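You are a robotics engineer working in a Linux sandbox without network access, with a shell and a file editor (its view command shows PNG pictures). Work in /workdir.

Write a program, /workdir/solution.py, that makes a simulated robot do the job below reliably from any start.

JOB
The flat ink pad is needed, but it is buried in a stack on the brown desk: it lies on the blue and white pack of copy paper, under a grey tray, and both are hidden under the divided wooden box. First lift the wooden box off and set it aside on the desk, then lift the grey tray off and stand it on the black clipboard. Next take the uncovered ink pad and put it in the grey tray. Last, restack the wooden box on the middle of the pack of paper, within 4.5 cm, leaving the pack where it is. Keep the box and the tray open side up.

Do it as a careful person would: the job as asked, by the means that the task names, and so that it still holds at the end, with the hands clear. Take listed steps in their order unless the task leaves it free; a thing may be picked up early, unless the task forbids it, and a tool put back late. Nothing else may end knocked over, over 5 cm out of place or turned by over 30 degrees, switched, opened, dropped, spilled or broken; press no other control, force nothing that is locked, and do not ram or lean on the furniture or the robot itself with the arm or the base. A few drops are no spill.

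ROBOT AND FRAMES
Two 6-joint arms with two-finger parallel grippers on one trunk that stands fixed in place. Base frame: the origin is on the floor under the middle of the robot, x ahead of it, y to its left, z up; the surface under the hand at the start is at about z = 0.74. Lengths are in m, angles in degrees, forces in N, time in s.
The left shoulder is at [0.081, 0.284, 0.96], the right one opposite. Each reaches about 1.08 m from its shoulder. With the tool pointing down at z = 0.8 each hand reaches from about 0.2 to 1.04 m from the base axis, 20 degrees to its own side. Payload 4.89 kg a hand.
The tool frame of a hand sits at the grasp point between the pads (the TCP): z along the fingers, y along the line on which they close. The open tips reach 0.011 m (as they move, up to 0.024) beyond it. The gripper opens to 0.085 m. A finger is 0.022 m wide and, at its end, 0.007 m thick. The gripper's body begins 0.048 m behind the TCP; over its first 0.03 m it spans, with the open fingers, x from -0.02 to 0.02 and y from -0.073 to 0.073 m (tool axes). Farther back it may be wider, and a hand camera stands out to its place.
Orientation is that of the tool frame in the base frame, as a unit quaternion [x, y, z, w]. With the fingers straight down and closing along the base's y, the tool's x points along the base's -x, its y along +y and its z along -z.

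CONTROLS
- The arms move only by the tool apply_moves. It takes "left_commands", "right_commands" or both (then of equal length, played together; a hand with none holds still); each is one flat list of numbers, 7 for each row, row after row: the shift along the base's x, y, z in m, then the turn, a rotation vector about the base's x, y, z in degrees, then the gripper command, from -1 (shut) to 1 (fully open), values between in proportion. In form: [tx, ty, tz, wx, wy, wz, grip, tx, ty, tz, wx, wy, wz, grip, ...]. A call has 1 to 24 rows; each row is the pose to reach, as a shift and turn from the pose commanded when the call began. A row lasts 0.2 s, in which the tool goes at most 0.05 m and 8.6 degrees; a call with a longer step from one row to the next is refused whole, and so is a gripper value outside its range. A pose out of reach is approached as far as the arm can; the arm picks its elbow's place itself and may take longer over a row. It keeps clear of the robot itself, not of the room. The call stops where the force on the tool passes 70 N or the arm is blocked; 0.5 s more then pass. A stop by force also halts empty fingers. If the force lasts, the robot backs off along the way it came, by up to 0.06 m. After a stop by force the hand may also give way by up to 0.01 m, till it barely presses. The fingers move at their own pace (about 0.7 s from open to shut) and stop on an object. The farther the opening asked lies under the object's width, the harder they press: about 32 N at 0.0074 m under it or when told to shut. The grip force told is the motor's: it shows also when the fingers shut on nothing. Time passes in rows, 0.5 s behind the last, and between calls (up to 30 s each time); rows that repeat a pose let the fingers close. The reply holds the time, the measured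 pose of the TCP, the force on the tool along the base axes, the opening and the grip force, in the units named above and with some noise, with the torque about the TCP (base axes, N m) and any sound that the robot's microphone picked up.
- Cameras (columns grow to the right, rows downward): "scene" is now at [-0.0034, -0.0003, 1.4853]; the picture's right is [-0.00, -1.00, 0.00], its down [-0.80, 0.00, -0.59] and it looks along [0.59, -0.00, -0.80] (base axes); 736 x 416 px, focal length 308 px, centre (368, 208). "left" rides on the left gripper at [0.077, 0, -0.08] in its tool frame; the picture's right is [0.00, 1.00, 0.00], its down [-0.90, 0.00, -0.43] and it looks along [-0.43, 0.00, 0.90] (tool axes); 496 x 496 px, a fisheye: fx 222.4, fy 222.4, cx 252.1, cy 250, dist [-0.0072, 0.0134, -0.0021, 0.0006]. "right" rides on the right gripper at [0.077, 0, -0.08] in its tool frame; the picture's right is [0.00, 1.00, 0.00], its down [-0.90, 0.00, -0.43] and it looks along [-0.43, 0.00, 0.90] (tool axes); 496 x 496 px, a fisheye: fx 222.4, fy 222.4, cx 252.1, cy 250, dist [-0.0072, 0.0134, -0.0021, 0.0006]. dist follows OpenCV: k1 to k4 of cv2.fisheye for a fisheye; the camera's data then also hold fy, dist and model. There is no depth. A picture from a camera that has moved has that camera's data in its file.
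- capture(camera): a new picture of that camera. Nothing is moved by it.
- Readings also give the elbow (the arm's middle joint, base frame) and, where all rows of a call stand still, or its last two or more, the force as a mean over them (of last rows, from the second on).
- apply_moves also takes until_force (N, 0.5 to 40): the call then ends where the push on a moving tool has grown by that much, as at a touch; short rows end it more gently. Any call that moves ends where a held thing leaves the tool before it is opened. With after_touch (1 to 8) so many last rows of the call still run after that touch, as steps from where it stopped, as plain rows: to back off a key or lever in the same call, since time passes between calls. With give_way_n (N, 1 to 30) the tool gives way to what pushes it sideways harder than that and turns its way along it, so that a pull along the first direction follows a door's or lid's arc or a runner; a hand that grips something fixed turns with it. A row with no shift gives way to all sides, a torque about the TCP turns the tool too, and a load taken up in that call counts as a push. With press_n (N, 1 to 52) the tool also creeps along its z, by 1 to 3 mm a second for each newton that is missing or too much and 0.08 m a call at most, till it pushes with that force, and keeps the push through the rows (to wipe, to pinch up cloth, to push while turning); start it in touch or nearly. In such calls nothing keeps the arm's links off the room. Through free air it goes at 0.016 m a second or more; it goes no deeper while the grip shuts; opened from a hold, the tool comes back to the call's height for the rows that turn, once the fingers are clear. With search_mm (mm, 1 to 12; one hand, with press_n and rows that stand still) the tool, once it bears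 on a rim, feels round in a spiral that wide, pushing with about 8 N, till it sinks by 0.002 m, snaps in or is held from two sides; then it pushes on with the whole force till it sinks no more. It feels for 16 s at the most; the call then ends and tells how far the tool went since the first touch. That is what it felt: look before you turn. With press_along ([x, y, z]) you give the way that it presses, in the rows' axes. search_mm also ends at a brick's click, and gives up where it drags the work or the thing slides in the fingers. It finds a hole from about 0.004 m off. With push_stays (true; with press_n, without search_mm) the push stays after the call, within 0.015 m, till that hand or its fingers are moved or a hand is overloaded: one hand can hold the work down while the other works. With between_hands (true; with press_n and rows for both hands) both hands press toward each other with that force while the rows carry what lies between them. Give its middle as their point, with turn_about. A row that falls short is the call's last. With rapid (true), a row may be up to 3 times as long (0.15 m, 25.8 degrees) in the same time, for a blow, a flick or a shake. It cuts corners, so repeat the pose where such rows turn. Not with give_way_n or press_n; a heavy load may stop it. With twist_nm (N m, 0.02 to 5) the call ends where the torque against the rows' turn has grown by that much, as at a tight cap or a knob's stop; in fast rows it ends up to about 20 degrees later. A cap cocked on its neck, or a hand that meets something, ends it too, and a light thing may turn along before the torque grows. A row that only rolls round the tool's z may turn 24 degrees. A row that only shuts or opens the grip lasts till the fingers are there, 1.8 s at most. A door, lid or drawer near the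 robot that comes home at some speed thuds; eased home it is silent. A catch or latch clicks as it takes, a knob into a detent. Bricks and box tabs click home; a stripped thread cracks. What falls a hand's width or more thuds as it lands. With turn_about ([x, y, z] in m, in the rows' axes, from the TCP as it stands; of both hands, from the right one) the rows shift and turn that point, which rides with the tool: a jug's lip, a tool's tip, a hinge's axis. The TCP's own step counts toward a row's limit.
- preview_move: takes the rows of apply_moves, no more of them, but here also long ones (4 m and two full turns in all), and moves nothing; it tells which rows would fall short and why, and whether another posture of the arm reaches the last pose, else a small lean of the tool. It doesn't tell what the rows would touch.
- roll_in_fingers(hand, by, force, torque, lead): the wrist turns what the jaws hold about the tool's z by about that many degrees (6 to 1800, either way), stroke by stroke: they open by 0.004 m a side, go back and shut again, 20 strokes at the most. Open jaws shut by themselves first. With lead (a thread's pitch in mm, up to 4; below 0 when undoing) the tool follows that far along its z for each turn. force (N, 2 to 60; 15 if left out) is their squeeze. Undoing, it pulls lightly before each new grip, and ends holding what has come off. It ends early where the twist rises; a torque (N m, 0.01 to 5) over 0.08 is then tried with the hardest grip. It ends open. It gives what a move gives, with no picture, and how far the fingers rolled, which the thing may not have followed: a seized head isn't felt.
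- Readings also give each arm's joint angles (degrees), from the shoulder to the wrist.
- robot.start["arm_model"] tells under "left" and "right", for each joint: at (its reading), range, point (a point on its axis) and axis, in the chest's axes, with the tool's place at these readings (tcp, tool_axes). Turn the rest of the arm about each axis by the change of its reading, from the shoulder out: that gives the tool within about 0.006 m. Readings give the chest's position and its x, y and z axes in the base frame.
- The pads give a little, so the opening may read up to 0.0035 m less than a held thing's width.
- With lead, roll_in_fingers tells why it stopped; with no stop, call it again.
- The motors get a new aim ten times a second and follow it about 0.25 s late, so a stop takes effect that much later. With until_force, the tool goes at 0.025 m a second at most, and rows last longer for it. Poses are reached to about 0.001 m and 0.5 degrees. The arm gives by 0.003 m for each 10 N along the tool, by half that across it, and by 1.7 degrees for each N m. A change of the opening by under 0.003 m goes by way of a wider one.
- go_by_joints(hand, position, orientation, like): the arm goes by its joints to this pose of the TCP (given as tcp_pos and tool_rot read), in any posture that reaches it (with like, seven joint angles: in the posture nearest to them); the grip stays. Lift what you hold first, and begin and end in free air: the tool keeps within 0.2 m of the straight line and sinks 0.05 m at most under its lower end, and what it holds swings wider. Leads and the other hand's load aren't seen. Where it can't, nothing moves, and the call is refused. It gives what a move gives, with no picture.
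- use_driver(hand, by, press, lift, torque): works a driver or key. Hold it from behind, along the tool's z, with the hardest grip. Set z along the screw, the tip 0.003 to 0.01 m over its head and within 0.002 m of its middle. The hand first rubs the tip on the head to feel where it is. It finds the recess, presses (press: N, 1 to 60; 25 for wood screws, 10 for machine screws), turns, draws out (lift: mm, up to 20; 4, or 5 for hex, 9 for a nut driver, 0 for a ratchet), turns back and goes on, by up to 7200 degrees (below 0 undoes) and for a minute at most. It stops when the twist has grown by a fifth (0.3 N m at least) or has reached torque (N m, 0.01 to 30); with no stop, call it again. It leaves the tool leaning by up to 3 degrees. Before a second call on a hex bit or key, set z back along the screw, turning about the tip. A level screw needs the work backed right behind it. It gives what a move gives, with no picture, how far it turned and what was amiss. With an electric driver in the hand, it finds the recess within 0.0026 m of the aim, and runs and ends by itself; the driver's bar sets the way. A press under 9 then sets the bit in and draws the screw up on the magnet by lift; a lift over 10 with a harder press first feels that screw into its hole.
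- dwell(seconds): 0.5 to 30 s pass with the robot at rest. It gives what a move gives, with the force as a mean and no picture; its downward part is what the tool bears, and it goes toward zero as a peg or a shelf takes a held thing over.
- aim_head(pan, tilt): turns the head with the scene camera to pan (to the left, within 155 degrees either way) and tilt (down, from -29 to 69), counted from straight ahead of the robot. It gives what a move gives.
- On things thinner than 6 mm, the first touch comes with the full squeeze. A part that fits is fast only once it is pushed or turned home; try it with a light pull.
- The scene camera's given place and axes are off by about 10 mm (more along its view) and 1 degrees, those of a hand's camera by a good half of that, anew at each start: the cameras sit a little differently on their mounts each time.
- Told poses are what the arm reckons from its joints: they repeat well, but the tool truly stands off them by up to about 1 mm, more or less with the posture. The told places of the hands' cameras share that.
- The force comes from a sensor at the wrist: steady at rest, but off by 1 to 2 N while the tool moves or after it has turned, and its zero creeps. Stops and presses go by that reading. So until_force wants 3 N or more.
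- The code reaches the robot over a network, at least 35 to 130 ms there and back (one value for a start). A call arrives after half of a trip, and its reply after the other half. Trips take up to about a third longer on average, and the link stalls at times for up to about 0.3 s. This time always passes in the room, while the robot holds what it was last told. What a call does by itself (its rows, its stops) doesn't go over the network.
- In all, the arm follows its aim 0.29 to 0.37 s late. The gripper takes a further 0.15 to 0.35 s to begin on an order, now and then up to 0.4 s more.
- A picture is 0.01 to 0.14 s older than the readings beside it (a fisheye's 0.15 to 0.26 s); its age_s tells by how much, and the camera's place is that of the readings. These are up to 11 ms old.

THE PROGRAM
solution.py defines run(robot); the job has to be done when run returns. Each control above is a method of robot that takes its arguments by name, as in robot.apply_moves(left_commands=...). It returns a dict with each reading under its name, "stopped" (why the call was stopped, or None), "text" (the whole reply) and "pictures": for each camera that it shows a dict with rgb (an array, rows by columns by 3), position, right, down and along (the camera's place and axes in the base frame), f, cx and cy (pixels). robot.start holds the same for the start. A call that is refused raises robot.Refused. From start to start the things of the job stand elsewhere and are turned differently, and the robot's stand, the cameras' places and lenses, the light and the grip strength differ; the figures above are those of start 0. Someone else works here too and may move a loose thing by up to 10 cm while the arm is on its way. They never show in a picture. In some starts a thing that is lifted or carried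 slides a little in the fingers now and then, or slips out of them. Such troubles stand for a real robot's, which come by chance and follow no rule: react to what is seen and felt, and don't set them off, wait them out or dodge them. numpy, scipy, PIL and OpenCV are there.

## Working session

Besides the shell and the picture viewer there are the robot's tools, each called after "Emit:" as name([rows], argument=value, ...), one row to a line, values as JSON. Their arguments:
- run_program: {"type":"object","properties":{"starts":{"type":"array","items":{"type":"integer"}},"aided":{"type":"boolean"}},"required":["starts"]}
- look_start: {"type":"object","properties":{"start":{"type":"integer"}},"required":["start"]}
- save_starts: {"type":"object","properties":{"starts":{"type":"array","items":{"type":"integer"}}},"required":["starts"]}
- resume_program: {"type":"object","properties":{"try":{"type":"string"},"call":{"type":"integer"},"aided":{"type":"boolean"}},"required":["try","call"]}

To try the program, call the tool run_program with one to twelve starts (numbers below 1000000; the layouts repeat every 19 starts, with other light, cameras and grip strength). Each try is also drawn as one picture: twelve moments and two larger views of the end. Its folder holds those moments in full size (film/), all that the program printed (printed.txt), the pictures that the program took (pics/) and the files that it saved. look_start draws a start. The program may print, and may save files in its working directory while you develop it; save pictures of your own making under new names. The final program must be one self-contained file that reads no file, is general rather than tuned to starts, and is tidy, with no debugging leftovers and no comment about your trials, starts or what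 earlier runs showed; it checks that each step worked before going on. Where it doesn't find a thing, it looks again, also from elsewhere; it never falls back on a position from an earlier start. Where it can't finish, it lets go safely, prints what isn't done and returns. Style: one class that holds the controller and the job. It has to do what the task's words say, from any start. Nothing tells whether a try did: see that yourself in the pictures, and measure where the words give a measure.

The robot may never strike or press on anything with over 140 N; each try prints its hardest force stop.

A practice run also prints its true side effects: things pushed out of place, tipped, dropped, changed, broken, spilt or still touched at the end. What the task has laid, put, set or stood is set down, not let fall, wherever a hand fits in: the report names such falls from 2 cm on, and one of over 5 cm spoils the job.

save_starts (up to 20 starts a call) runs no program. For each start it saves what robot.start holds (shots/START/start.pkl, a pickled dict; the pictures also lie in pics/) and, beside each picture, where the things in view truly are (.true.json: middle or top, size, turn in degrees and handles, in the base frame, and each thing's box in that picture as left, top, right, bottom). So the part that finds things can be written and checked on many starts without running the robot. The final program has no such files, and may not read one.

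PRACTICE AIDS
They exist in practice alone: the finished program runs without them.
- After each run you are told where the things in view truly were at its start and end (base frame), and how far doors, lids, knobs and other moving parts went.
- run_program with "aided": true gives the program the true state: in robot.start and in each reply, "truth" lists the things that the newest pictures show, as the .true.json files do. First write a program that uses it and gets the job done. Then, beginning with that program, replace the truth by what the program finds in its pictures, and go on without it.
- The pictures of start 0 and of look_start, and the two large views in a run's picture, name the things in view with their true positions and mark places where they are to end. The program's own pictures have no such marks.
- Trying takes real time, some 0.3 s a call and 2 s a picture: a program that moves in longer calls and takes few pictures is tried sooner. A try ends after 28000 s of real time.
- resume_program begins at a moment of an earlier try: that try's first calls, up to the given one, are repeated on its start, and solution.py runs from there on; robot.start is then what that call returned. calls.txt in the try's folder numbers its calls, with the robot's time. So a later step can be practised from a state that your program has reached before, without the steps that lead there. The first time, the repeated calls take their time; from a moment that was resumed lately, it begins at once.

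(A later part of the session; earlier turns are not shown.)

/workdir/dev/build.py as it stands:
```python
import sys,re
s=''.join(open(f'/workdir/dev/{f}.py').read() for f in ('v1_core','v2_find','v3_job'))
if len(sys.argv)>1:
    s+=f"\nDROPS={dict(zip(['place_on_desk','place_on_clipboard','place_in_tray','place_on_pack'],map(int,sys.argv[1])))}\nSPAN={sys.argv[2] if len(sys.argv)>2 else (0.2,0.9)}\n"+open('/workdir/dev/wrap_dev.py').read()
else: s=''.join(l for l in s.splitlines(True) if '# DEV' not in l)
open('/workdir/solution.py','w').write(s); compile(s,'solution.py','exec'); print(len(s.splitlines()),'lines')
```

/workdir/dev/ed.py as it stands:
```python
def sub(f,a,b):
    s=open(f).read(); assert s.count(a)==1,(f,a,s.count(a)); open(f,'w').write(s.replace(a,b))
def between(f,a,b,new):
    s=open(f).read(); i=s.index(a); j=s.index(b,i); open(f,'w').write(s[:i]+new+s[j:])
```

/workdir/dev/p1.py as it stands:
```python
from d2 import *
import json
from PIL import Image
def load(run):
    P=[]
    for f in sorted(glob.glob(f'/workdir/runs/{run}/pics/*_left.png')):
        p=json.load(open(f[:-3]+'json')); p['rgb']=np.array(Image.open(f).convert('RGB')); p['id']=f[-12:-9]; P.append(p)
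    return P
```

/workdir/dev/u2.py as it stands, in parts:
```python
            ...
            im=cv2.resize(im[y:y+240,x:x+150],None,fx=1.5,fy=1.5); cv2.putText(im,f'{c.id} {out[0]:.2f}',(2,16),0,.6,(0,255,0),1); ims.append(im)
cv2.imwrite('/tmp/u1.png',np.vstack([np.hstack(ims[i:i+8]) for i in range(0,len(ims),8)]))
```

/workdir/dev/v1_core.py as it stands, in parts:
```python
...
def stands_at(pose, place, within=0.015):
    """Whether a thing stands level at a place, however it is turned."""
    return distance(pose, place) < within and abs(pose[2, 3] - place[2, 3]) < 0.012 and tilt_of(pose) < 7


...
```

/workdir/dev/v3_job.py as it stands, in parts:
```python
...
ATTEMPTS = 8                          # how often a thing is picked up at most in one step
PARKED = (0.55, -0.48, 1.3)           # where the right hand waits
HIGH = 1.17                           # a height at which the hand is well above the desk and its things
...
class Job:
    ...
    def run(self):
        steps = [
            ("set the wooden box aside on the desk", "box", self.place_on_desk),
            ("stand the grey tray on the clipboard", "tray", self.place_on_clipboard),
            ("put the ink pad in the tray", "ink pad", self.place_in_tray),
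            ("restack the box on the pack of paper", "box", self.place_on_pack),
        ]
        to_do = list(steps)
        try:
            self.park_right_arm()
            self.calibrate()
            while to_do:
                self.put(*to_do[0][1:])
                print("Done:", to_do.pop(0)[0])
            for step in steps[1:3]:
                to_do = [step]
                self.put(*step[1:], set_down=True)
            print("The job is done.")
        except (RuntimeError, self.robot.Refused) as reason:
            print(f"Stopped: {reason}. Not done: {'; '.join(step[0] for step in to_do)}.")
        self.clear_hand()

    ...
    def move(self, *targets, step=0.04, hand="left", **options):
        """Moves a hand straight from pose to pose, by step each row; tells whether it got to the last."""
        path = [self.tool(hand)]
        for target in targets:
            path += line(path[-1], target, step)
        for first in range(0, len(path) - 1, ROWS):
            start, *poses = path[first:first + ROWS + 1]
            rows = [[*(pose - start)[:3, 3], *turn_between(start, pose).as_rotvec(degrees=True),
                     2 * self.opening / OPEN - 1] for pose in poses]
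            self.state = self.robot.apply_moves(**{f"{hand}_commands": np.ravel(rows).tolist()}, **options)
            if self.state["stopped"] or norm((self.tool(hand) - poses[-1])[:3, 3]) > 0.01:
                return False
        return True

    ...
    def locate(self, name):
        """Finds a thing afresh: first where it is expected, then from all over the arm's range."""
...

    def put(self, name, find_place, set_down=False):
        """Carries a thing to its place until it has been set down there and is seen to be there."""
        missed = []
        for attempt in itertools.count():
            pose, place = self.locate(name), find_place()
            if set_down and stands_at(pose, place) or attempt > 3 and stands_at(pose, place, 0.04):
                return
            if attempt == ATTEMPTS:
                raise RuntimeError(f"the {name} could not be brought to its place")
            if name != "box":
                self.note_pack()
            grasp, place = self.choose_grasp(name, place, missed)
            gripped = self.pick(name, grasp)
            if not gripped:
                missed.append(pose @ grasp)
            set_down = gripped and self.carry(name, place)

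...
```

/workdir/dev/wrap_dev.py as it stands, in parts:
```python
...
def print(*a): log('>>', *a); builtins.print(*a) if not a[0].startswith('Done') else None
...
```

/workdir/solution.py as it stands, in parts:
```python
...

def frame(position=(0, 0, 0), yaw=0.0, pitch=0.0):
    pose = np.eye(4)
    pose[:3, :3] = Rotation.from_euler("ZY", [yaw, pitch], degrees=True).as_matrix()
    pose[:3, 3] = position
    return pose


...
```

Emit:
run_program(starts=[101,102,103,104,105,106,107,108,109,110,111,112])

```text
start 101: the program ran to its end; ended at 482 s after 285 calls; force stops 0; side effects: none; picture: runs/035_start101/film.png
truly, at the start (base frame, m): divided box middle [0.595, 0.313, 0.892], turned -180.0 degrees; brown desk middle [0.63, 0.865, 0.37], turned 90.0 degrees; clipboard middle [0.679, 0.02, 0.746], turned -173.0 degrees; ream of paper middle [0.65, 0.32, 0.766], turned 180.0 degrees; clipboard clip middle [0.579, 0.008, 0.751], turned to -0.0 degrees (shut 0.0, open 30.0); computer mouse middle [0.671, 0.728, 0.758], turned 102.0 degrees
truly, at the end (base frame, m): divided box middle [0.652, 0.32, 0.841], turned -90.0 degrees; brown desk middle [0.63, 0.865, 0.37], turned 90.0 degrees; ball tray middle [0.718, 0.025, 0.761], turned 97.0 degrees; clipboard middle [0.679, 0.02, 0.746], turned -173.0 degrees; ink pad middle [0.717, 0.025, 0.757], turned 97.0 degrees; ream of paper middle [0.65, 0.32, 0.766], turned 180.0 degrees; clipboard clip middle [0.579, 0.008, 0.751], turned to -0.0 degrees (shut 0.0, open 30.0)
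truly, parts that move: clipboard clip turns from 0 (shut) to 30 (open) degrees: -0 at the start, -0 to -0 on the way, -0 at the end; computer power button slides from 0 (shut) to 3 (open) mm: -0 at the start, -0 to -0 on the way, -0 at the end; computer screen turns from 0 (shut) to 12 (open) degrees: -0.2 at the start, -0.2 to -0.2 on the way, -0.2 at the end
Done: set the wooden box aside on the desk
Done: stand the grey tray on the clipboard
Done: put the ink pad in the tray
Done: restack the box on the pack of paper
The job is done.

start 102: the program ran to its end; ended at 467 s after 271 calls; force stops 0; side effects: none; picture: runs/035_start102/film.png
truly, at the start (base frame, m): divided box middle [0.595, 0.313, 0.892], turned -180.0 degrees; brown desk middle [0.63, 0.865, 0.37], turned 90.0 degrees; clipboard middle [0.692, 0.042, 0.746], turned 174.0 degrees; ream of paper middle [0.65, 0.32, 0.766], turned 180.0 degrees; clipboard clip middle [0.592, 0.054, 0.751], turned to -0.0 degrees (shut 0.0, open 30.0); computer mouse middle [0.671, 0.728, 0.758], turned 102.0 degrees
truly, at the end (base frame, m): divided box middle [0.651, 0.32, 0.841], turned -90.0 degrees; brown desk middle [0.63, 0.865, 0.37], turned 90.0 degrees; ball tray middle [0.728, 0.037, 0.761], turned -97.0 degrees; clipboard middle [0.692, 0.042, 0.746], turned 174.0 degrees; ink pad middle [0.73, 0.035, 0.757], turned -97.0 degrees; ream of paper middle [0.65, 0.32, 0.766], turned 180.0 degrees; clipboard clip middle [0.592, 0.054, 0.751], turned to -0.0 degrees (shut 0.0, open 30.0)
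truly, parts that move: clipboard clip turns from 0 (shut) to 30 (open) degrees: -0 at the start, -0 to -0 on the way, -0 at the end; computer power button slides from 0 (shut) to 3 (open) mm: -0 at the start, -0 to -0 on the way, -0 at the end; computer screen turns from 0 (shut) to 12 (open) degrees: -0.2 at the start, -0.2 to -0.2 on the way, -0.2 at the end
Done: set the wooden box aside on the desk
Done: stand the grey tray on the clipboard
Done: put the ink pad in the tray
Done: restack the box on the pack of paper
The job is done.

start 103: the program ran to its end; ended at 797 s after 526 calls; force stops 0; side effects: none; picture: runs/035_start103/film.png
truly, at the start (base frame, m): divided box middle [0.555, 0.137, 0.892], turned 0.0 degrees; brown desk middle [0.52, -0.415, 0.37], turned -90.0 degrees; ball tray middle [0.55, 0.132, 0.825], turned 0.0 degrees; clipboard middle [0.646, 0.397, 0.746], turned 6.0 degrees; ream of paper middle [0.5, 0.13, 0.766], turned 0.0 degrees; clipboard clip middle [0.746, 0.408, 0.751], turned to -0.0 degrees (shut 0.0, open 30.0); computer mouse middle [0.479, -0.278, 0.758], turned -78.0 degrees; computer power button middle [0.427, -0.385, 0.817], slid to -0.0 (shut 0.0, open 0.003)
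truly, at the end (base frame, m): divided box middle [0.5, 0.129, 0.841], turned 90.0 degrees; brown desk middle [0.52, -0.415, 0.37], turned -90.0 degrees; ball tray middle [0.607, 0.393, 0.761], turned -84.0 degrees; clipboard middle [0.646, 0.397, 0.746], turned 6.0 degrees; ink pad middle [0.586, 0.374, 0.757], turned -84.0 degrees; ream of paper middle [0.5, 0.13, 0.766], turned 0.0 degrees; computer screen middle [0.442, -0.57, 0.964], turned to -0.2 degrees (shut 0.0, open 12.0); clipboard clip middle [0.746, 0.408, 0.751], turned to -0.0 degrees (shut 0.0, open 30.0)
truly, parts that move: clipboard clip turns from 0 (shut) to 30 (open) degrees: -0 at the start, -0 to -0 on the way, -0 at the end; computer power button slides from 0 (shut) to 3 (open) mm: -0 at the start, -0 to -0 on the way, -0 at the end; computer screen turns from 0 (shut) to 12 (open) degrees: -0.2 at the start, -0.2 to -0.2 on the way, -0.2 at the end
Done: set the wooden box aside on the desk
Done: stand the grey tray on the clipboard
The ink pad slipped out of the fingers.
The ink pad slipped out of the fingers.
Done: put the ink pad in the tray
The box has slid in the fingers or is blocked; putting it back.
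Done: restack the box on the pack of paper
The job is done.

start 104: the program ran to its end; ended at 467 s after 281 calls; force stops 0; side effects: none; picture: runs/035_start104/film.png
truly, at the start (base frame, m): divided box middle [0.555, 0.137, 0.892], turned 0.0 degrees; brown desk middle [0.52, -0.415, 0.37], turned -90.0 degrees; ball tray middle [0.55, 0.132, 0.825], turned 0.0 degrees; clipboard middle [0.629, 0.396, 0.746], turned 162.0 degrees; ream of paper middle [0.5, 0.13, 0.766], turned 0.0 degrees; clipboard clip middle [0.532, 0.427, 0.751], turned to -0.0 degrees (shut 0.0, open 30.0); computer mouse middle [0.479, -0.278, 0.758], turned -78.0 degrees; computer power button middle [0.427, -0.385, 0.817], slid to -0.0 (shut 0.0, open 0.003); computer screen middle [0.442, -0.57, 0.964], turned to -0.2 degrees (shut 0.0, open 12.0)
truly, at the end (base frame, m): divided box middle [0.5, 0.128, 0.841], turned 90.0 degrees; brown desk middle [0.52, -0.415, 0.37], turned -90.0 degrees; ball tray middle [0.663, 0.382, 0.761], turned -109.0 degrees; clipboard middle [0.629, 0.396, 0.746], turned 162.0 degrees; ink pad middle [0.662, 0.383, 0.757], turned 71.0 degrees; ream of paper middle [0.5, 0.13, 0.766], turned 0.0 degrees; computer screen middle [0.442, -0.57, 0.964], turned to -0.2 degrees (shut 0.0, open 12.0); clipboard clip middle [0.532, 0.427, 0.751], turned to -0.0 degrees (shut 0.0, open 30.0)
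truly, parts that move: clipboard clip turns from 0 (shut) to 30 (open) degrees: -0 at the start, -0 to -0 on the way, -0 at the end; computer power button slides from 0 (shut) to 3 (open) mm: -0 at the start, -0 to -0 on the way, -0 at the end; computer screen turns from 0 (shut) to 12 (open) degrees: -0.2 at the start, -0.2 to -0.2 on the way, -0.2 at the end
Done: set the wooden box aside on the desk
Done: stand the grey tray on the clipboard
Done: put the ink pad in the tray
Done: restack the box on the pack of paper
The job is done.

start 105: the program ran to its end; ended at 528 s after 321 calls; force stops 0; side effects: none; picture: runs/035_start105/film.png
truly, at the start (base frame, m): divided box middle [0.605, 0.087, 0.892], turned 0.0 degrees; brown desk middle [0.57, -0.465, 0.37], turned -90.0 degrees; ball tray middle [0.6, 0.082, 0.825], turned 0.0 degrees; clipboard middle [0.585, 0.306, 0.746], turned 180.0 degrees; ream of paper middle [0.55, 0.08, 0.766], turned 0.0 degrees; computer mouse middle [0.529, -0.328, 0.758], turned -78.0 degrees; clipboard clip middle [0.484, 0.307, 0.751], turned to -0.0 degrees (shut 0.0, open 30.0); computer power button middle [0.477, -0.435, 0.817], slid to -0.0 (shut 0.0, open 0.003); computer screen middle [0.492, -0.62, 0.964], turned to -0.2 degrees (shut 0.0, open 12.0); mouse cord middle [0.408, -0.46, 0.751]
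truly, at the end (base frame, m): divided box middle [0.55, 0.079, 0.841], turned -90.0 degrees; brown desk middle [0.57, -0.465, 0.37], turned -90.0 degrees; ball tray middle [0.624, 0.305, 0.761], turned -90.0 degrees; clipboard middle [0.585, 0.306, 0.746], turned 180.0 degrees; ink pad middle [0.622, 0.304, 0.757], turned 89.0 degrees; ream of paper middle [0.55, 0.08, 0.766], turned 0.0 degrees; computer screen middle [0.492, -0.62, 0.964], turned to -0.2 degrees (shut 0.0, open 12.0); clipboard clip middle [0.484, 0.307, 0.751], turned to -0.0 degrees (shut 0.0, open 30.0)
truly, parts that move: clipboard clip turns from 0 (shut) to 30 (open) degrees: -0 at the start, -0 to -0 on the way, -0 at the end; computer power button slides from 0 (shut) to 3 (open) mm: -0 at the start, -0 to -0 on the way, -0 at the end; computer screen turns from 0 (shut) to 12 (open) degrees: -0.2 at the start, -0.2 to -0.2 on the way, -0.2 at the end
Done: set the wooden box aside on the desk
The tray slipped out of the fingers.
The tray slipped out of the fingers.
Done: stand the grey tray on the clipboard
Done: put the ink pad in the tray
Done: restack the box on the pack of paper
The job is done.

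start 106: the program ran to its end; ended at 473 s after 286 calls; force stops 0; side effects: none; picture: runs/035_start106/film.png
truly, at the start (base frame, m): divided box middle [0.555, 0.137, 0.892], turned 0.0 degrees; brown desk middle [0.52, -0.415, 0.37], turned -90.0 degrees; ball tray middle [0.55, 0.132, 0.825], turned 0.0 degrees; clipboard middle [0.39, 0.418, 0.746], turned 167.0 degrees; ream of paper middle [0.5, 0.13, 0.766], turned 0.0 degrees; clipboard clip middle [0.291, 0.44, 0.751], turned to -0.0 degrees (shut 0.0, open 30.0); computer mouse middle [0.479, -0.278, 0.758], turned -78.0 degrees; computer power button middle [0.427, -0.385, 0.817], slid to -0.0 (shut 0.0, open 0.003)
truly, at the end (base frame, m): divided box middle [0.5, 0.129, 0.841], turned 90.0 degrees; brown desk middle [0.52, -0.415, 0.37], turned -90.0 degrees; ball tray middle [0.427, 0.409, 0.761], turned 77.0 degrees; clipboard middle [0.39, 0.418, 0.746], turned 167.0 degrees; ink pad middle [0.427, 0.409, 0.757], turned 78.0 degrees; ream of paper middle [0.5, 0.13, 0.766], turned 0.0 degrees; computer screen middle [0.442, -0.57, 0.964], turned to -0.2 degrees (shut 0.0, open 12.0); clipboard clip middle [0.291, 0.44, 0.751], turned to -0.0 degrees (shut 0.0, open 30.0)
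truly, parts that move: clipboard clip turns from 0 (shut) to 30 (open) degrees: -0 at the start, -0 to -0 on the way, -0 at the end; computer power button slides from 0 (shut) to 3 (open) mm: -0 at the start, -0 to -0 on the way, -0 at the end; computer screen turns from 0 (shut) to 12 (open) degrees: -0.2 at the start, -0.2 to -0.2 on the way, -0.2 at the end
Done: set the wooden box aside on the desk
Done: stand the grey tray on the clipboard
Done: put the ink pad in the tray
Done: restack the box on the pack of paper
The job is done.

start 107: the program ran to its end; ended at 450 s after 274 calls; force stops 0; side effects: none; picture: runs/035_start107/film.png
truly, at the start (base frame, m): divided box middle [0.555, 0.137, 0.892], turned 0.0 degrees; brown desk middle [0.52, -0.415, 0.37], turned -90.0 degrees; ball tray middle [0.55, 0.132, 0.825], turned 0.0 degrees; clipboard middle [0.585, 0.396, 0.746], turned -144.0 degrees; ream of paper middle [0.5, 0.13, 0.766], turned 0.0 degrees; clipboard clip middle [0.502, 0.337, 0.751], turned to -0.0 degrees (shut 0.0, open 30.0); computer mouse middle [0.479, -0.278, 0.758], turned -78.0 degrees; computer power button middle [0.427, -0.385, 0.817], slid to -0.0 (shut 0.0, open 0.003)
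truly, at the end (base frame, m): divided box middle [0.5, 0.13, 0.841], turned 91.0 degrees; brown desk middle [0.52, -0.415, 0.37], turned -90.0 degrees; ball tray middle [0.614, 0.418, 0.761], turned -55.0 degrees; clipboard middle [0.585, 0.396, 0.746], turned -144.0 degrees; ink pad middle [0.614, 0.42, 0.757], turned -54.0 degrees; ream of paper middle [0.5, 0.13, 0.766], turned 0.0 degrees; computer screen middle [0.442, -0.57, 0.964], turned to -0.2 degrees (shut 0.0, open 12.0)
truly, parts that move: clipboard clip turns from 0 (shut) to 30 (open) degrees: -0 at the start, -0 to -0 on the way, -0 at the end; computer power button slides from 0 (shut) to 3 (open) mm: -0 at the start, -0 to -0 on the way, -0 at the end; computer screen turns from 0 (shut) to 12 (open) degrees: -0.2 at the start, -0.2 to -0.2 on the way, -0.2 at the end
Done: set the wooden box aside on the desk
Done: stand the grey tray on the clipboard
Done: put the ink pad in the tray
Done: restack the box on the pack of paper
The job is done.

start 108: the program ran to its end; ended at 521 s after 303 calls; force stops 0; side effects: none; picture: runs/035_start108/film.png
truly, at the start (base frame, m): divided box middle [0.555, 0.087, 0.892], turned 0.0 degrees; brown desk middle [0.52, -0.465, 0.37], turned -90.0 degrees; ball tray middle [0.55, 0.082, 0.825], turned 0.0 degrees; clipboard middle [0.436, 0.307, 0.746], turned 170.0 degrees; ream of paper middle [0.5, 0.08, 0.766], turned 0.0 degrees; clipboard clip middle [0.336, 0.324, 0.751], turned to -0.0 degrees (shut 0.0, open 30.0); computer mouse middle [0.479, -0.328, 0.758], turned -78.0 degrees; computer power button middle [0.427, -0.435, 0.817], slid to -0.0 (shut 0.0, open 0.003); computer screen middle [0.442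, -0.62, 0.964], turned to -0.2 degrees (shut 0.0, open 12.0)
truly, at the end (base frame, m): divided box middle [0.5, 0.08, 0.841], turned 90.0 degrees; brown desk middle [0.52, -0.465, 0.37], turned -90.0 degrees; ball tray middle [0.47, 0.3, 0.761], turned -100.0 degrees; clipboard middle [0.436, 0.307, 0.746], turned 170.0 degrees; ink pad middle [0.47, 0.3, 0.757], turned 80.0 degrees; ream of paper middle [0.5, 0.08, 0.766], turned 0.0 degrees; computer screen middle [0.442, -0.62, 0.964], turned to -0.2 degrees (shut 0.0, open 12.0); clipboard clip middle [0.336, 0.324, 0.751], turned to -0.0 degrees (shut 0.0, open 30.0)
truly, parts that move: clipboard clip turns from 0 (shut) to 30 (open) degrees: -0 at the start, -0 to -0 on the way, -0 at the end; computer power button slides from 0 (shut) to 3 (open) mm: -0 at the start, -0 to -0 on the way, -0 at the end; computer screen turns from 0 (shut) to 12 (open) degrees: -0.2 at the start, -0.2 to -0.2 on the way, -0.2 at the end
Done: set the wooden box aside on the desk
Done: stand the grey tray on the clipboard
Done: put the ink pad in the tray
The box slipped out of the fingers.
Done: restack the box on the pack of paper
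The job is done.

start 109: the program ran to its end; ended at 545 s after 324 calls; force stops 0; side effects: none; picture: runs/035_start109/film.png
truly, at the start (base frame, m): divided box middle [0.555, 0.137, 0.892], turned 0.0 degrees; brown desk middle [0.52, -0.415, 0.37], turned -90.0 degrees; ball tray middle [0.55, 0.132, 0.825], turned 0.0 degrees; clipboard middle [0.571, 0.389, 0.746], turned 176.0 degrees; ream of paper middle [0.5, 0.13, 0.766], turned 0.0 degrees; clipboard clip middle [0.47, 0.396, 0.751], turned to -0.0 degrees (shut 0.0, open 30.0); computer mouse middle [0.479, -0.278, 0.758], turned -78.0 degrees; computer power button middle [0.427, -0.385, 0.817], slid to -0.0 (shut 0.0, open 0.003); computer screen middle [0.442, -0.57, 0.964], turned to -0.2 degrees (shut 0.0, open 12.0)
truly, at the end (base frame, m): divided box middle [0.498, 0.128, 0.841], turned 90.0 degrees; brown desk middle [0.52, -0.415, 0.37], turned -90.0 degrees; ball tray middle [0.606, 0.386, 0.761], turned -94.0 degrees; clipboard middle [0.571, 0.389, 0.746], turned 176.0 degrees; ink pad middle [0.604, 0.386, 0.757], turned 86.0 degrees; ream of paper middle [0.5, 0.13, 0.766], turned 0.0 degrees; computer screen middle [0.442, -0.57, 0.964], turned to -0.2 degrees (shut 0.0, open 12.0); clipboard clip middle [0.47, 0.396, 0.751], turned to -0.0 degrees (shut 0.0, open 30.0)
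truly, parts that move: clipboard clip turns from 0 (shut) to 30 (open) degrees: -0 at the start, -0 to -0 on the way, -0 at the end; computer power button slides from 0 (shut) to 3 (open) mm: -0 at the start, -0 to -0 on the way, -0 at the end; computer screen turns from 0 (shut) to 12 (open) degrees: -0.2 at the start, -0.2 to -0.2 on the way, -0.2 at the end
Done: set the wooden box aside on the desk
Done: stand the grey tray on the clipboard
Done: put the ink pad in the tray
The box has slid in the fingers or is blocked; putting it back.
Done: restack the box on the pack of paper
The job is done.

start 110: the program ran to its end; ended at 465 s after 275 calls; force stops 0; side effects: none; picture: runs/035_start110/film.png
truly, at the start (base frame, m): divided box middle [0.555, 0.137, 0.892], turned 0.0 degrees; brown desk middle [0.52, -0.415, 0.37], turned -90.0 degrees; ball tray middle [0.55, 0.132, 0.825], turned 0.0 degrees; clipboard middle [0.62, 0.401, 0.746], turned -161.0 degrees; ream of paper middle [0.5, 0.13, 0.766], turned 0.0 degrees; clipboard clip middle [0.524, 0.369, 0.751], turned to -0.0 degrees (shut 0.0, open 30.0); computer mouse middle [0.479, -0.278, 0.758], turned -78.0 degrees; computer power button middle [0.427, -0.385, 0.817], slid to -0.0 (shut 0.0, open 0.003)
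truly, at the end (base frame, m): divided box middle [0.5, 0.131, 0.841], turned 90.0 degrees; brown desk middle [0.52, -0.415, 0.37], turned -90.0 degrees; ball tray middle [0.655, 0.413, 0.761], turned -71.0 degrees; clipboard middle [0.62, 0.401, 0.746], turned -161.0 degrees; ink pad middle [0.655, 0.413, 0.757], turned -71.0 degrees; ream of paper middle [0.5, 0.13, 0.766], turned 0.0 degrees; computer screen middle [0.442, -0.57, 0.964], turned to -0.2 degrees (shut 0.0, open 12.0)
truly, parts that move: clipboard clip turns from 0 (shut) to 30 (open) degrees: -0 at the start, -0 to -0 on the way, -0 at the end; computer power button slides from 0 (shut) to 3 (open) mm: -0 at the start, -0 to -0 on the way, -0 at the end; computer screen turns from 0 (shut) to 12 (open) degrees: -0.2 at the start, -0.2 to -0.2 on the way, -0.2 at the end
Done: set the wooden box aside on the desk
Done: stand the grey tray on the clipboard
Done: put the ink pad in the tray
Done: restack the box on the pack of paper
The job is done.

start 111: the program ran to its end; ended at 509 s after 297 calls; force stops 0; side effects: none; picture: runs/035_start111/film.png
truly, at the start (base frame, m): divided box middle [0.555, 0.137, 0.892], turned 0.0 degrees; brown desk middle [0.52, -0.415, 0.37], turned -90.0 degrees; ball tray middle [0.55, 0.132, 0.825], turned 0.0 degrees; clipboard middle [0.42, 0.369, 0.746], turned -165.0 degrees; ream of paper middle [0.5, 0.13, 0.766], turned 0.0 degrees; clipboard clip middle [0.322, 0.342, 0.751], turned to -0.0 degrees (shut 0.0, open 30.0); computer mouse middle [0.479, -0.278, 0.758], turned -78.0 degrees; computer power button middle [0.427, -0.385, 0.817], slid to -0.0 (shut 0.0, open 0.003)
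truly, at the end (base frame, m): divided box middle [0.5, 0.13, 0.841], turned 90.0 degrees; brown desk middle [0.52, -0.415, 0.37], turned -90.0 degrees; ball tray middle [0.457, 0.378, 0.761], turned -74.0 degrees; clipboard middle [0.42, 0.369, 0.746], turned -165.0 degrees; ink pad middle [0.459, 0.377, 0.757], turned -74.0 degrees; ream of paper middle [0.5, 0.13, 0.766], turned 0.0 degrees; computer screen middle [0.442, -0.57, 0.964], turned to -0.2 degrees (shut 0.0, open 12.0)
truly, parts that move: clipboard clip turns from 0 (shut) to 30 (open) degrees: -0 at the start, -0 to -0 on the way, -0 at the end; computer power button slides from 0 (shut) to 3 (open) mm: -0 at the start, -0 to -0 on the way, -0 at the end; computer screen turns from 0 (shut) to 12 (open) degrees: -0.2 at the start, -0.2 to -0.2 on the way, -0.2 at the end
Done: set the wooden box aside on the desk
Done: stand the grey tray on the clipboard
Done: put the ink pad in the tray
The box slipped out of the fingers.
Done: restack the box on the pack of paper
The job is done.

start 112: the program ran to its end; ended at 452 s after 272 calls; force stops 0; side effects: none; picture: runs/035_start112/film.png
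truly, at the start (base frame, m): divided box middle [0.555, 0.087, 0.892], turned 0.0 degrees; brown desk middle [0.52, -0.465, 0.37], turned -90.0 degrees; ball tray middle [0.55, 0.082, 0.825], turned 0.0 degrees; clipboard middle [0.451, 0.353, 0.746], turned 89.0 degrees; ream of paper middle [0.5, 0.08, 0.766], turned 0.0 degrees; clipboard clip middle [0.452, 0.454, 0.751], turned to -0.0 degrees (shut 0.0, open 30.0); computer mouse middle [0.479, -0.328, 0.758], turned -78.0 degrees; computer power button middle [0.427, -0.435, 0.817], slid to -0.0 (shut 0.0, open 0.003)
truly, at the end (base frame, m): divided box middle [0.5, 0.08, 0.841], turned 90.0 degrees; brown desk middle [0.52, -0.465, 0.37], turned -90.0 degrees; ball tray middle [0.451, 0.316, 0.761], turned -1.0 degrees; clipboard middle [0.451, 0.353, 0.746], turned 89.0 degrees; ink pad middle [0.45, 0.317, 0.757], turned -1.0 degrees; ream of paper middle [0.5, 0.08, 0.766], turned 0.0 degrees; computer screen middle [0.442, -0.62, 0.964], turned to -0.2 degrees (shut 0.0, open 12.0); clipboard clip middle [0.452, 0.454, 0.751], turned to -0.0 degrees (shut 0.0, open 30.0)
truly, parts that move: clipboard clip turns from 0 (shut) to 30 (open) degrees: -0 at the start, -0 to -0 on the way, -0 at the end; computer power button slides from 0 (shut) to 3 (open) mm: -0 at the start, -0 to -0 on the way, -0 at the end; computer screen turns from 0 (shut) to 12 (open) degrees: -0.2 at the start, -0.2 to -0.2 on the way, -0.2 at the end
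Done: set the wooden box aside on the desk
Done: stand the grey tray on the clipboard
Done: put the ink pad in the tray
Done: restack the box on the pack of paper
The job is done.
```

View /workdir/runs/035_start103/film.png

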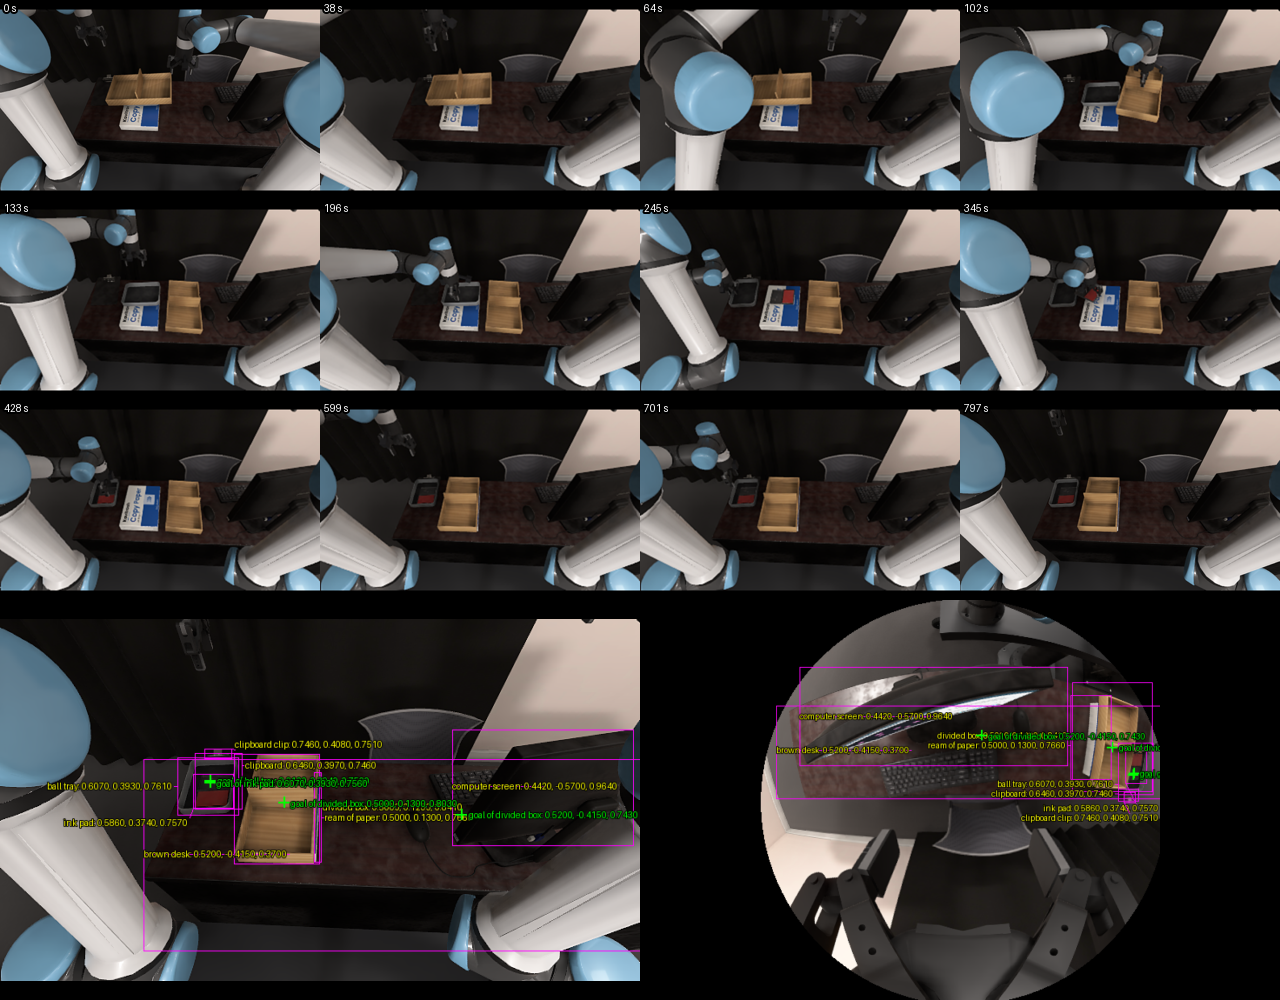

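```bash
cd /workdir/dev; cp ../solution.py final_035.py; export OMP_NUM_THREADS=1; python3 - <<'E'
from p1 import *
P=load('035_start103'); 
L=[p for p in P[40:] if p['position'][2]<0.915]
print([(p['id'],*np.round(p['position'],3).tolist()) for p in L])
ims=[]
for p in L[:24]:
    im=cv2.resize(np.uint8((p['rgb'][60:440,60:440,::-1]/255)**0.7*255),(266,266)); cv2.putText(im,p['id'],(2,16),0,.6,(0,255,0),1); ims.append(im)
while len(ims)%6: ims.append(ims[0]*0)
cv2.imwrite('/tmp/u1.png',np.vstack([np.hstack(ims[i:i+6]) for i in range(0,len(ims),6)]))
E
```

```text
[('205', 0.474, 0.096, 0.891), ('209', 0.475, 0.095, 0.908), ('213', 0.478, 0.135, 0.909), ('234', 0.475, 0.113, 0.89), ('238', 0.476, 0.113, 0.908), ('242', 0.49, 0.22, 0.908), ('245', 0.514, 0.321, 0.908), ('248', 0.525, 0.355, 0.91), ('271', 0.542, 0.447, 0.905), ('303', 0.542, 0.462, 0.905), ('352', 0.524, -0.202, 0.89), ('380', 0.52, -0.201, 0.889), ('455', 0.542, 0.446, 0.905), ('486', 0.541, 0.462, 0.904), ('517', 0.542, 0.431, 0.906), ('548', 0.54, 0.447, 0.905)]
```

View /tmp/u1.png

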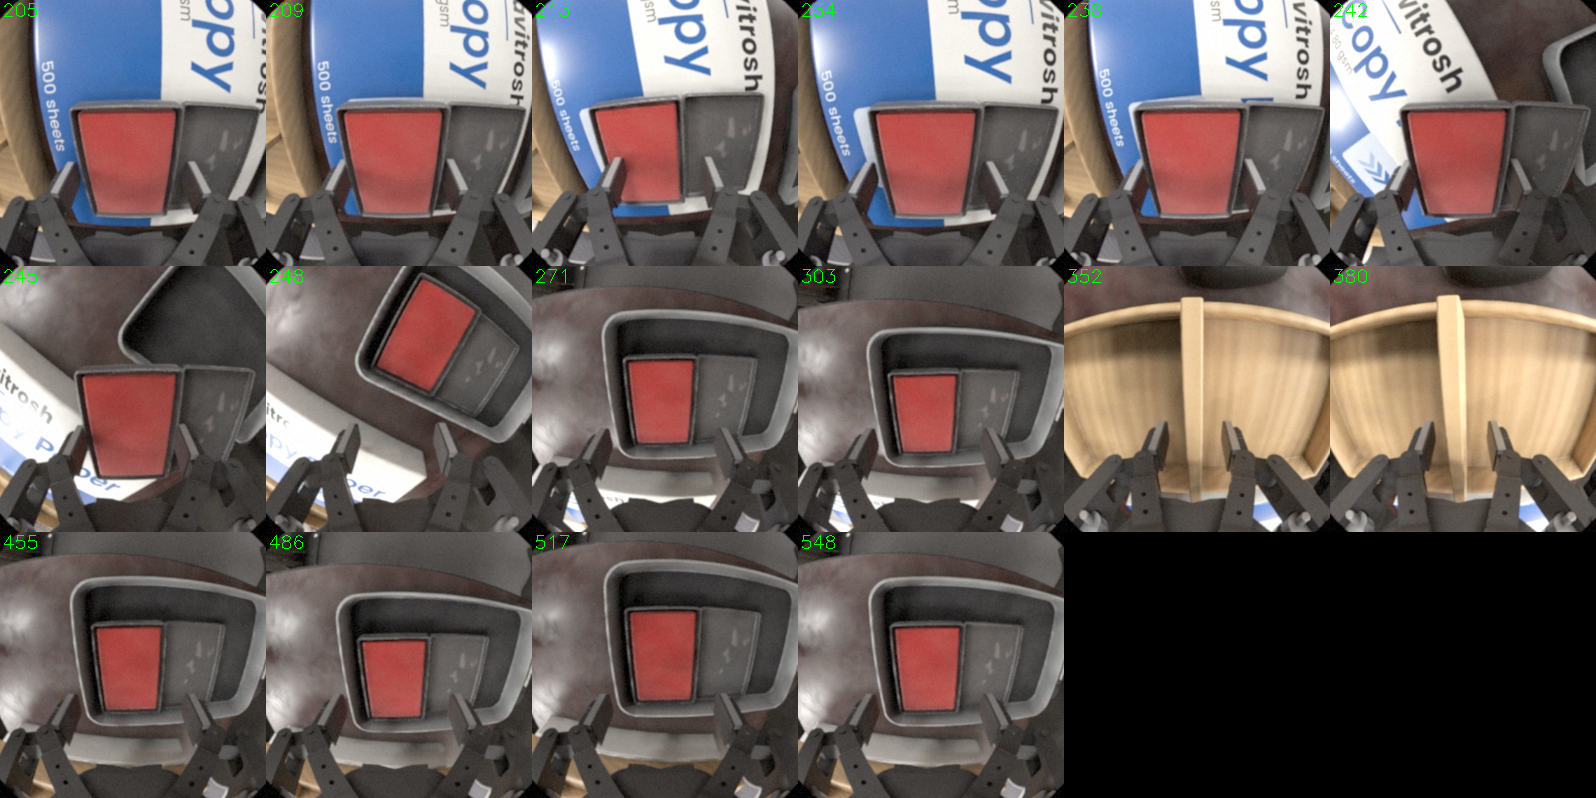

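```bash
cd /workdir/dev; awk '$2>385 && $2<425' ../runs/035_start103/calls.txt | tr '\n' ';' | sed 's/ s / /g; s/apply_moves/mv/g'; python3 - <<'E'
from ed import *
sub('v3_job.py','''            for step in steps[1:3]:
                to_do = [step]
                self.put(*step[1:], set_down=True)
''','''            for step in steps[1:3]:
                to_do = [step]
                self.recheck(*step[1:])
''')
sub('v3_job.py','''    def put(self, name, find_place, set_down=False):
        """Carries a thing to its place until it has been set down there and is seen to be there."""
        missed = []
''','''    def recheck(self, name, find_place):
        """Puts a thing back if it is no longer at its place."""
        if not stands_at(self.locate(name), find_place(), NEAR_ENOUGH):
            self.put(name, find_place)

    def put(self, name, find_place):
        """Carries a thing to its place until it has been set down there and is seen to be there."""
        missed, set_down = [], False
''')
sub('v3_job.py','''            if set_down and stands_at(pose, place) or attempt > 3 and stands_at(pose, place, 0.04):''','''            if (set_down and stands_at(pose, place)) or (attempt > 3 and stands_at(pose, place, NEAR_ENOUGH)):''')
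sub('v3_job.py','''PARKED = (0.55''','''NEAR_ENOUGH = 0.04                    # how far off its place a thing may stay if it cannot be set better
PARKED = (0.55''')
E
python3 build.py
```

```text
236 385.5 mv;237 387.0 mv;238 387.9 mv;239 389.4 mv;240 390.5 dwell;241 390.6 capture;242 392.3 mv;243 393.4 dwell;244 393.5 capture;245 396.0 mv;246 398.8 mv;247 399.7 mv;248 401.2 mv;249 402.1 mv;250 403.6 mv;251 404.7 dwell;252 404.8 capture;253 406.5 mv;254 407.6 dwell;255 407.6 capture;256 409.7 mv;257 410.8 dwell;258 410.9 capture;259 412.6 mv;260 413.7 dwell;261 413.8 capture;262 419.4 mv;263 420.4 dwell;264 420.6 capture;265 423.6 mv;266 424.6 mv;1019 lines
```

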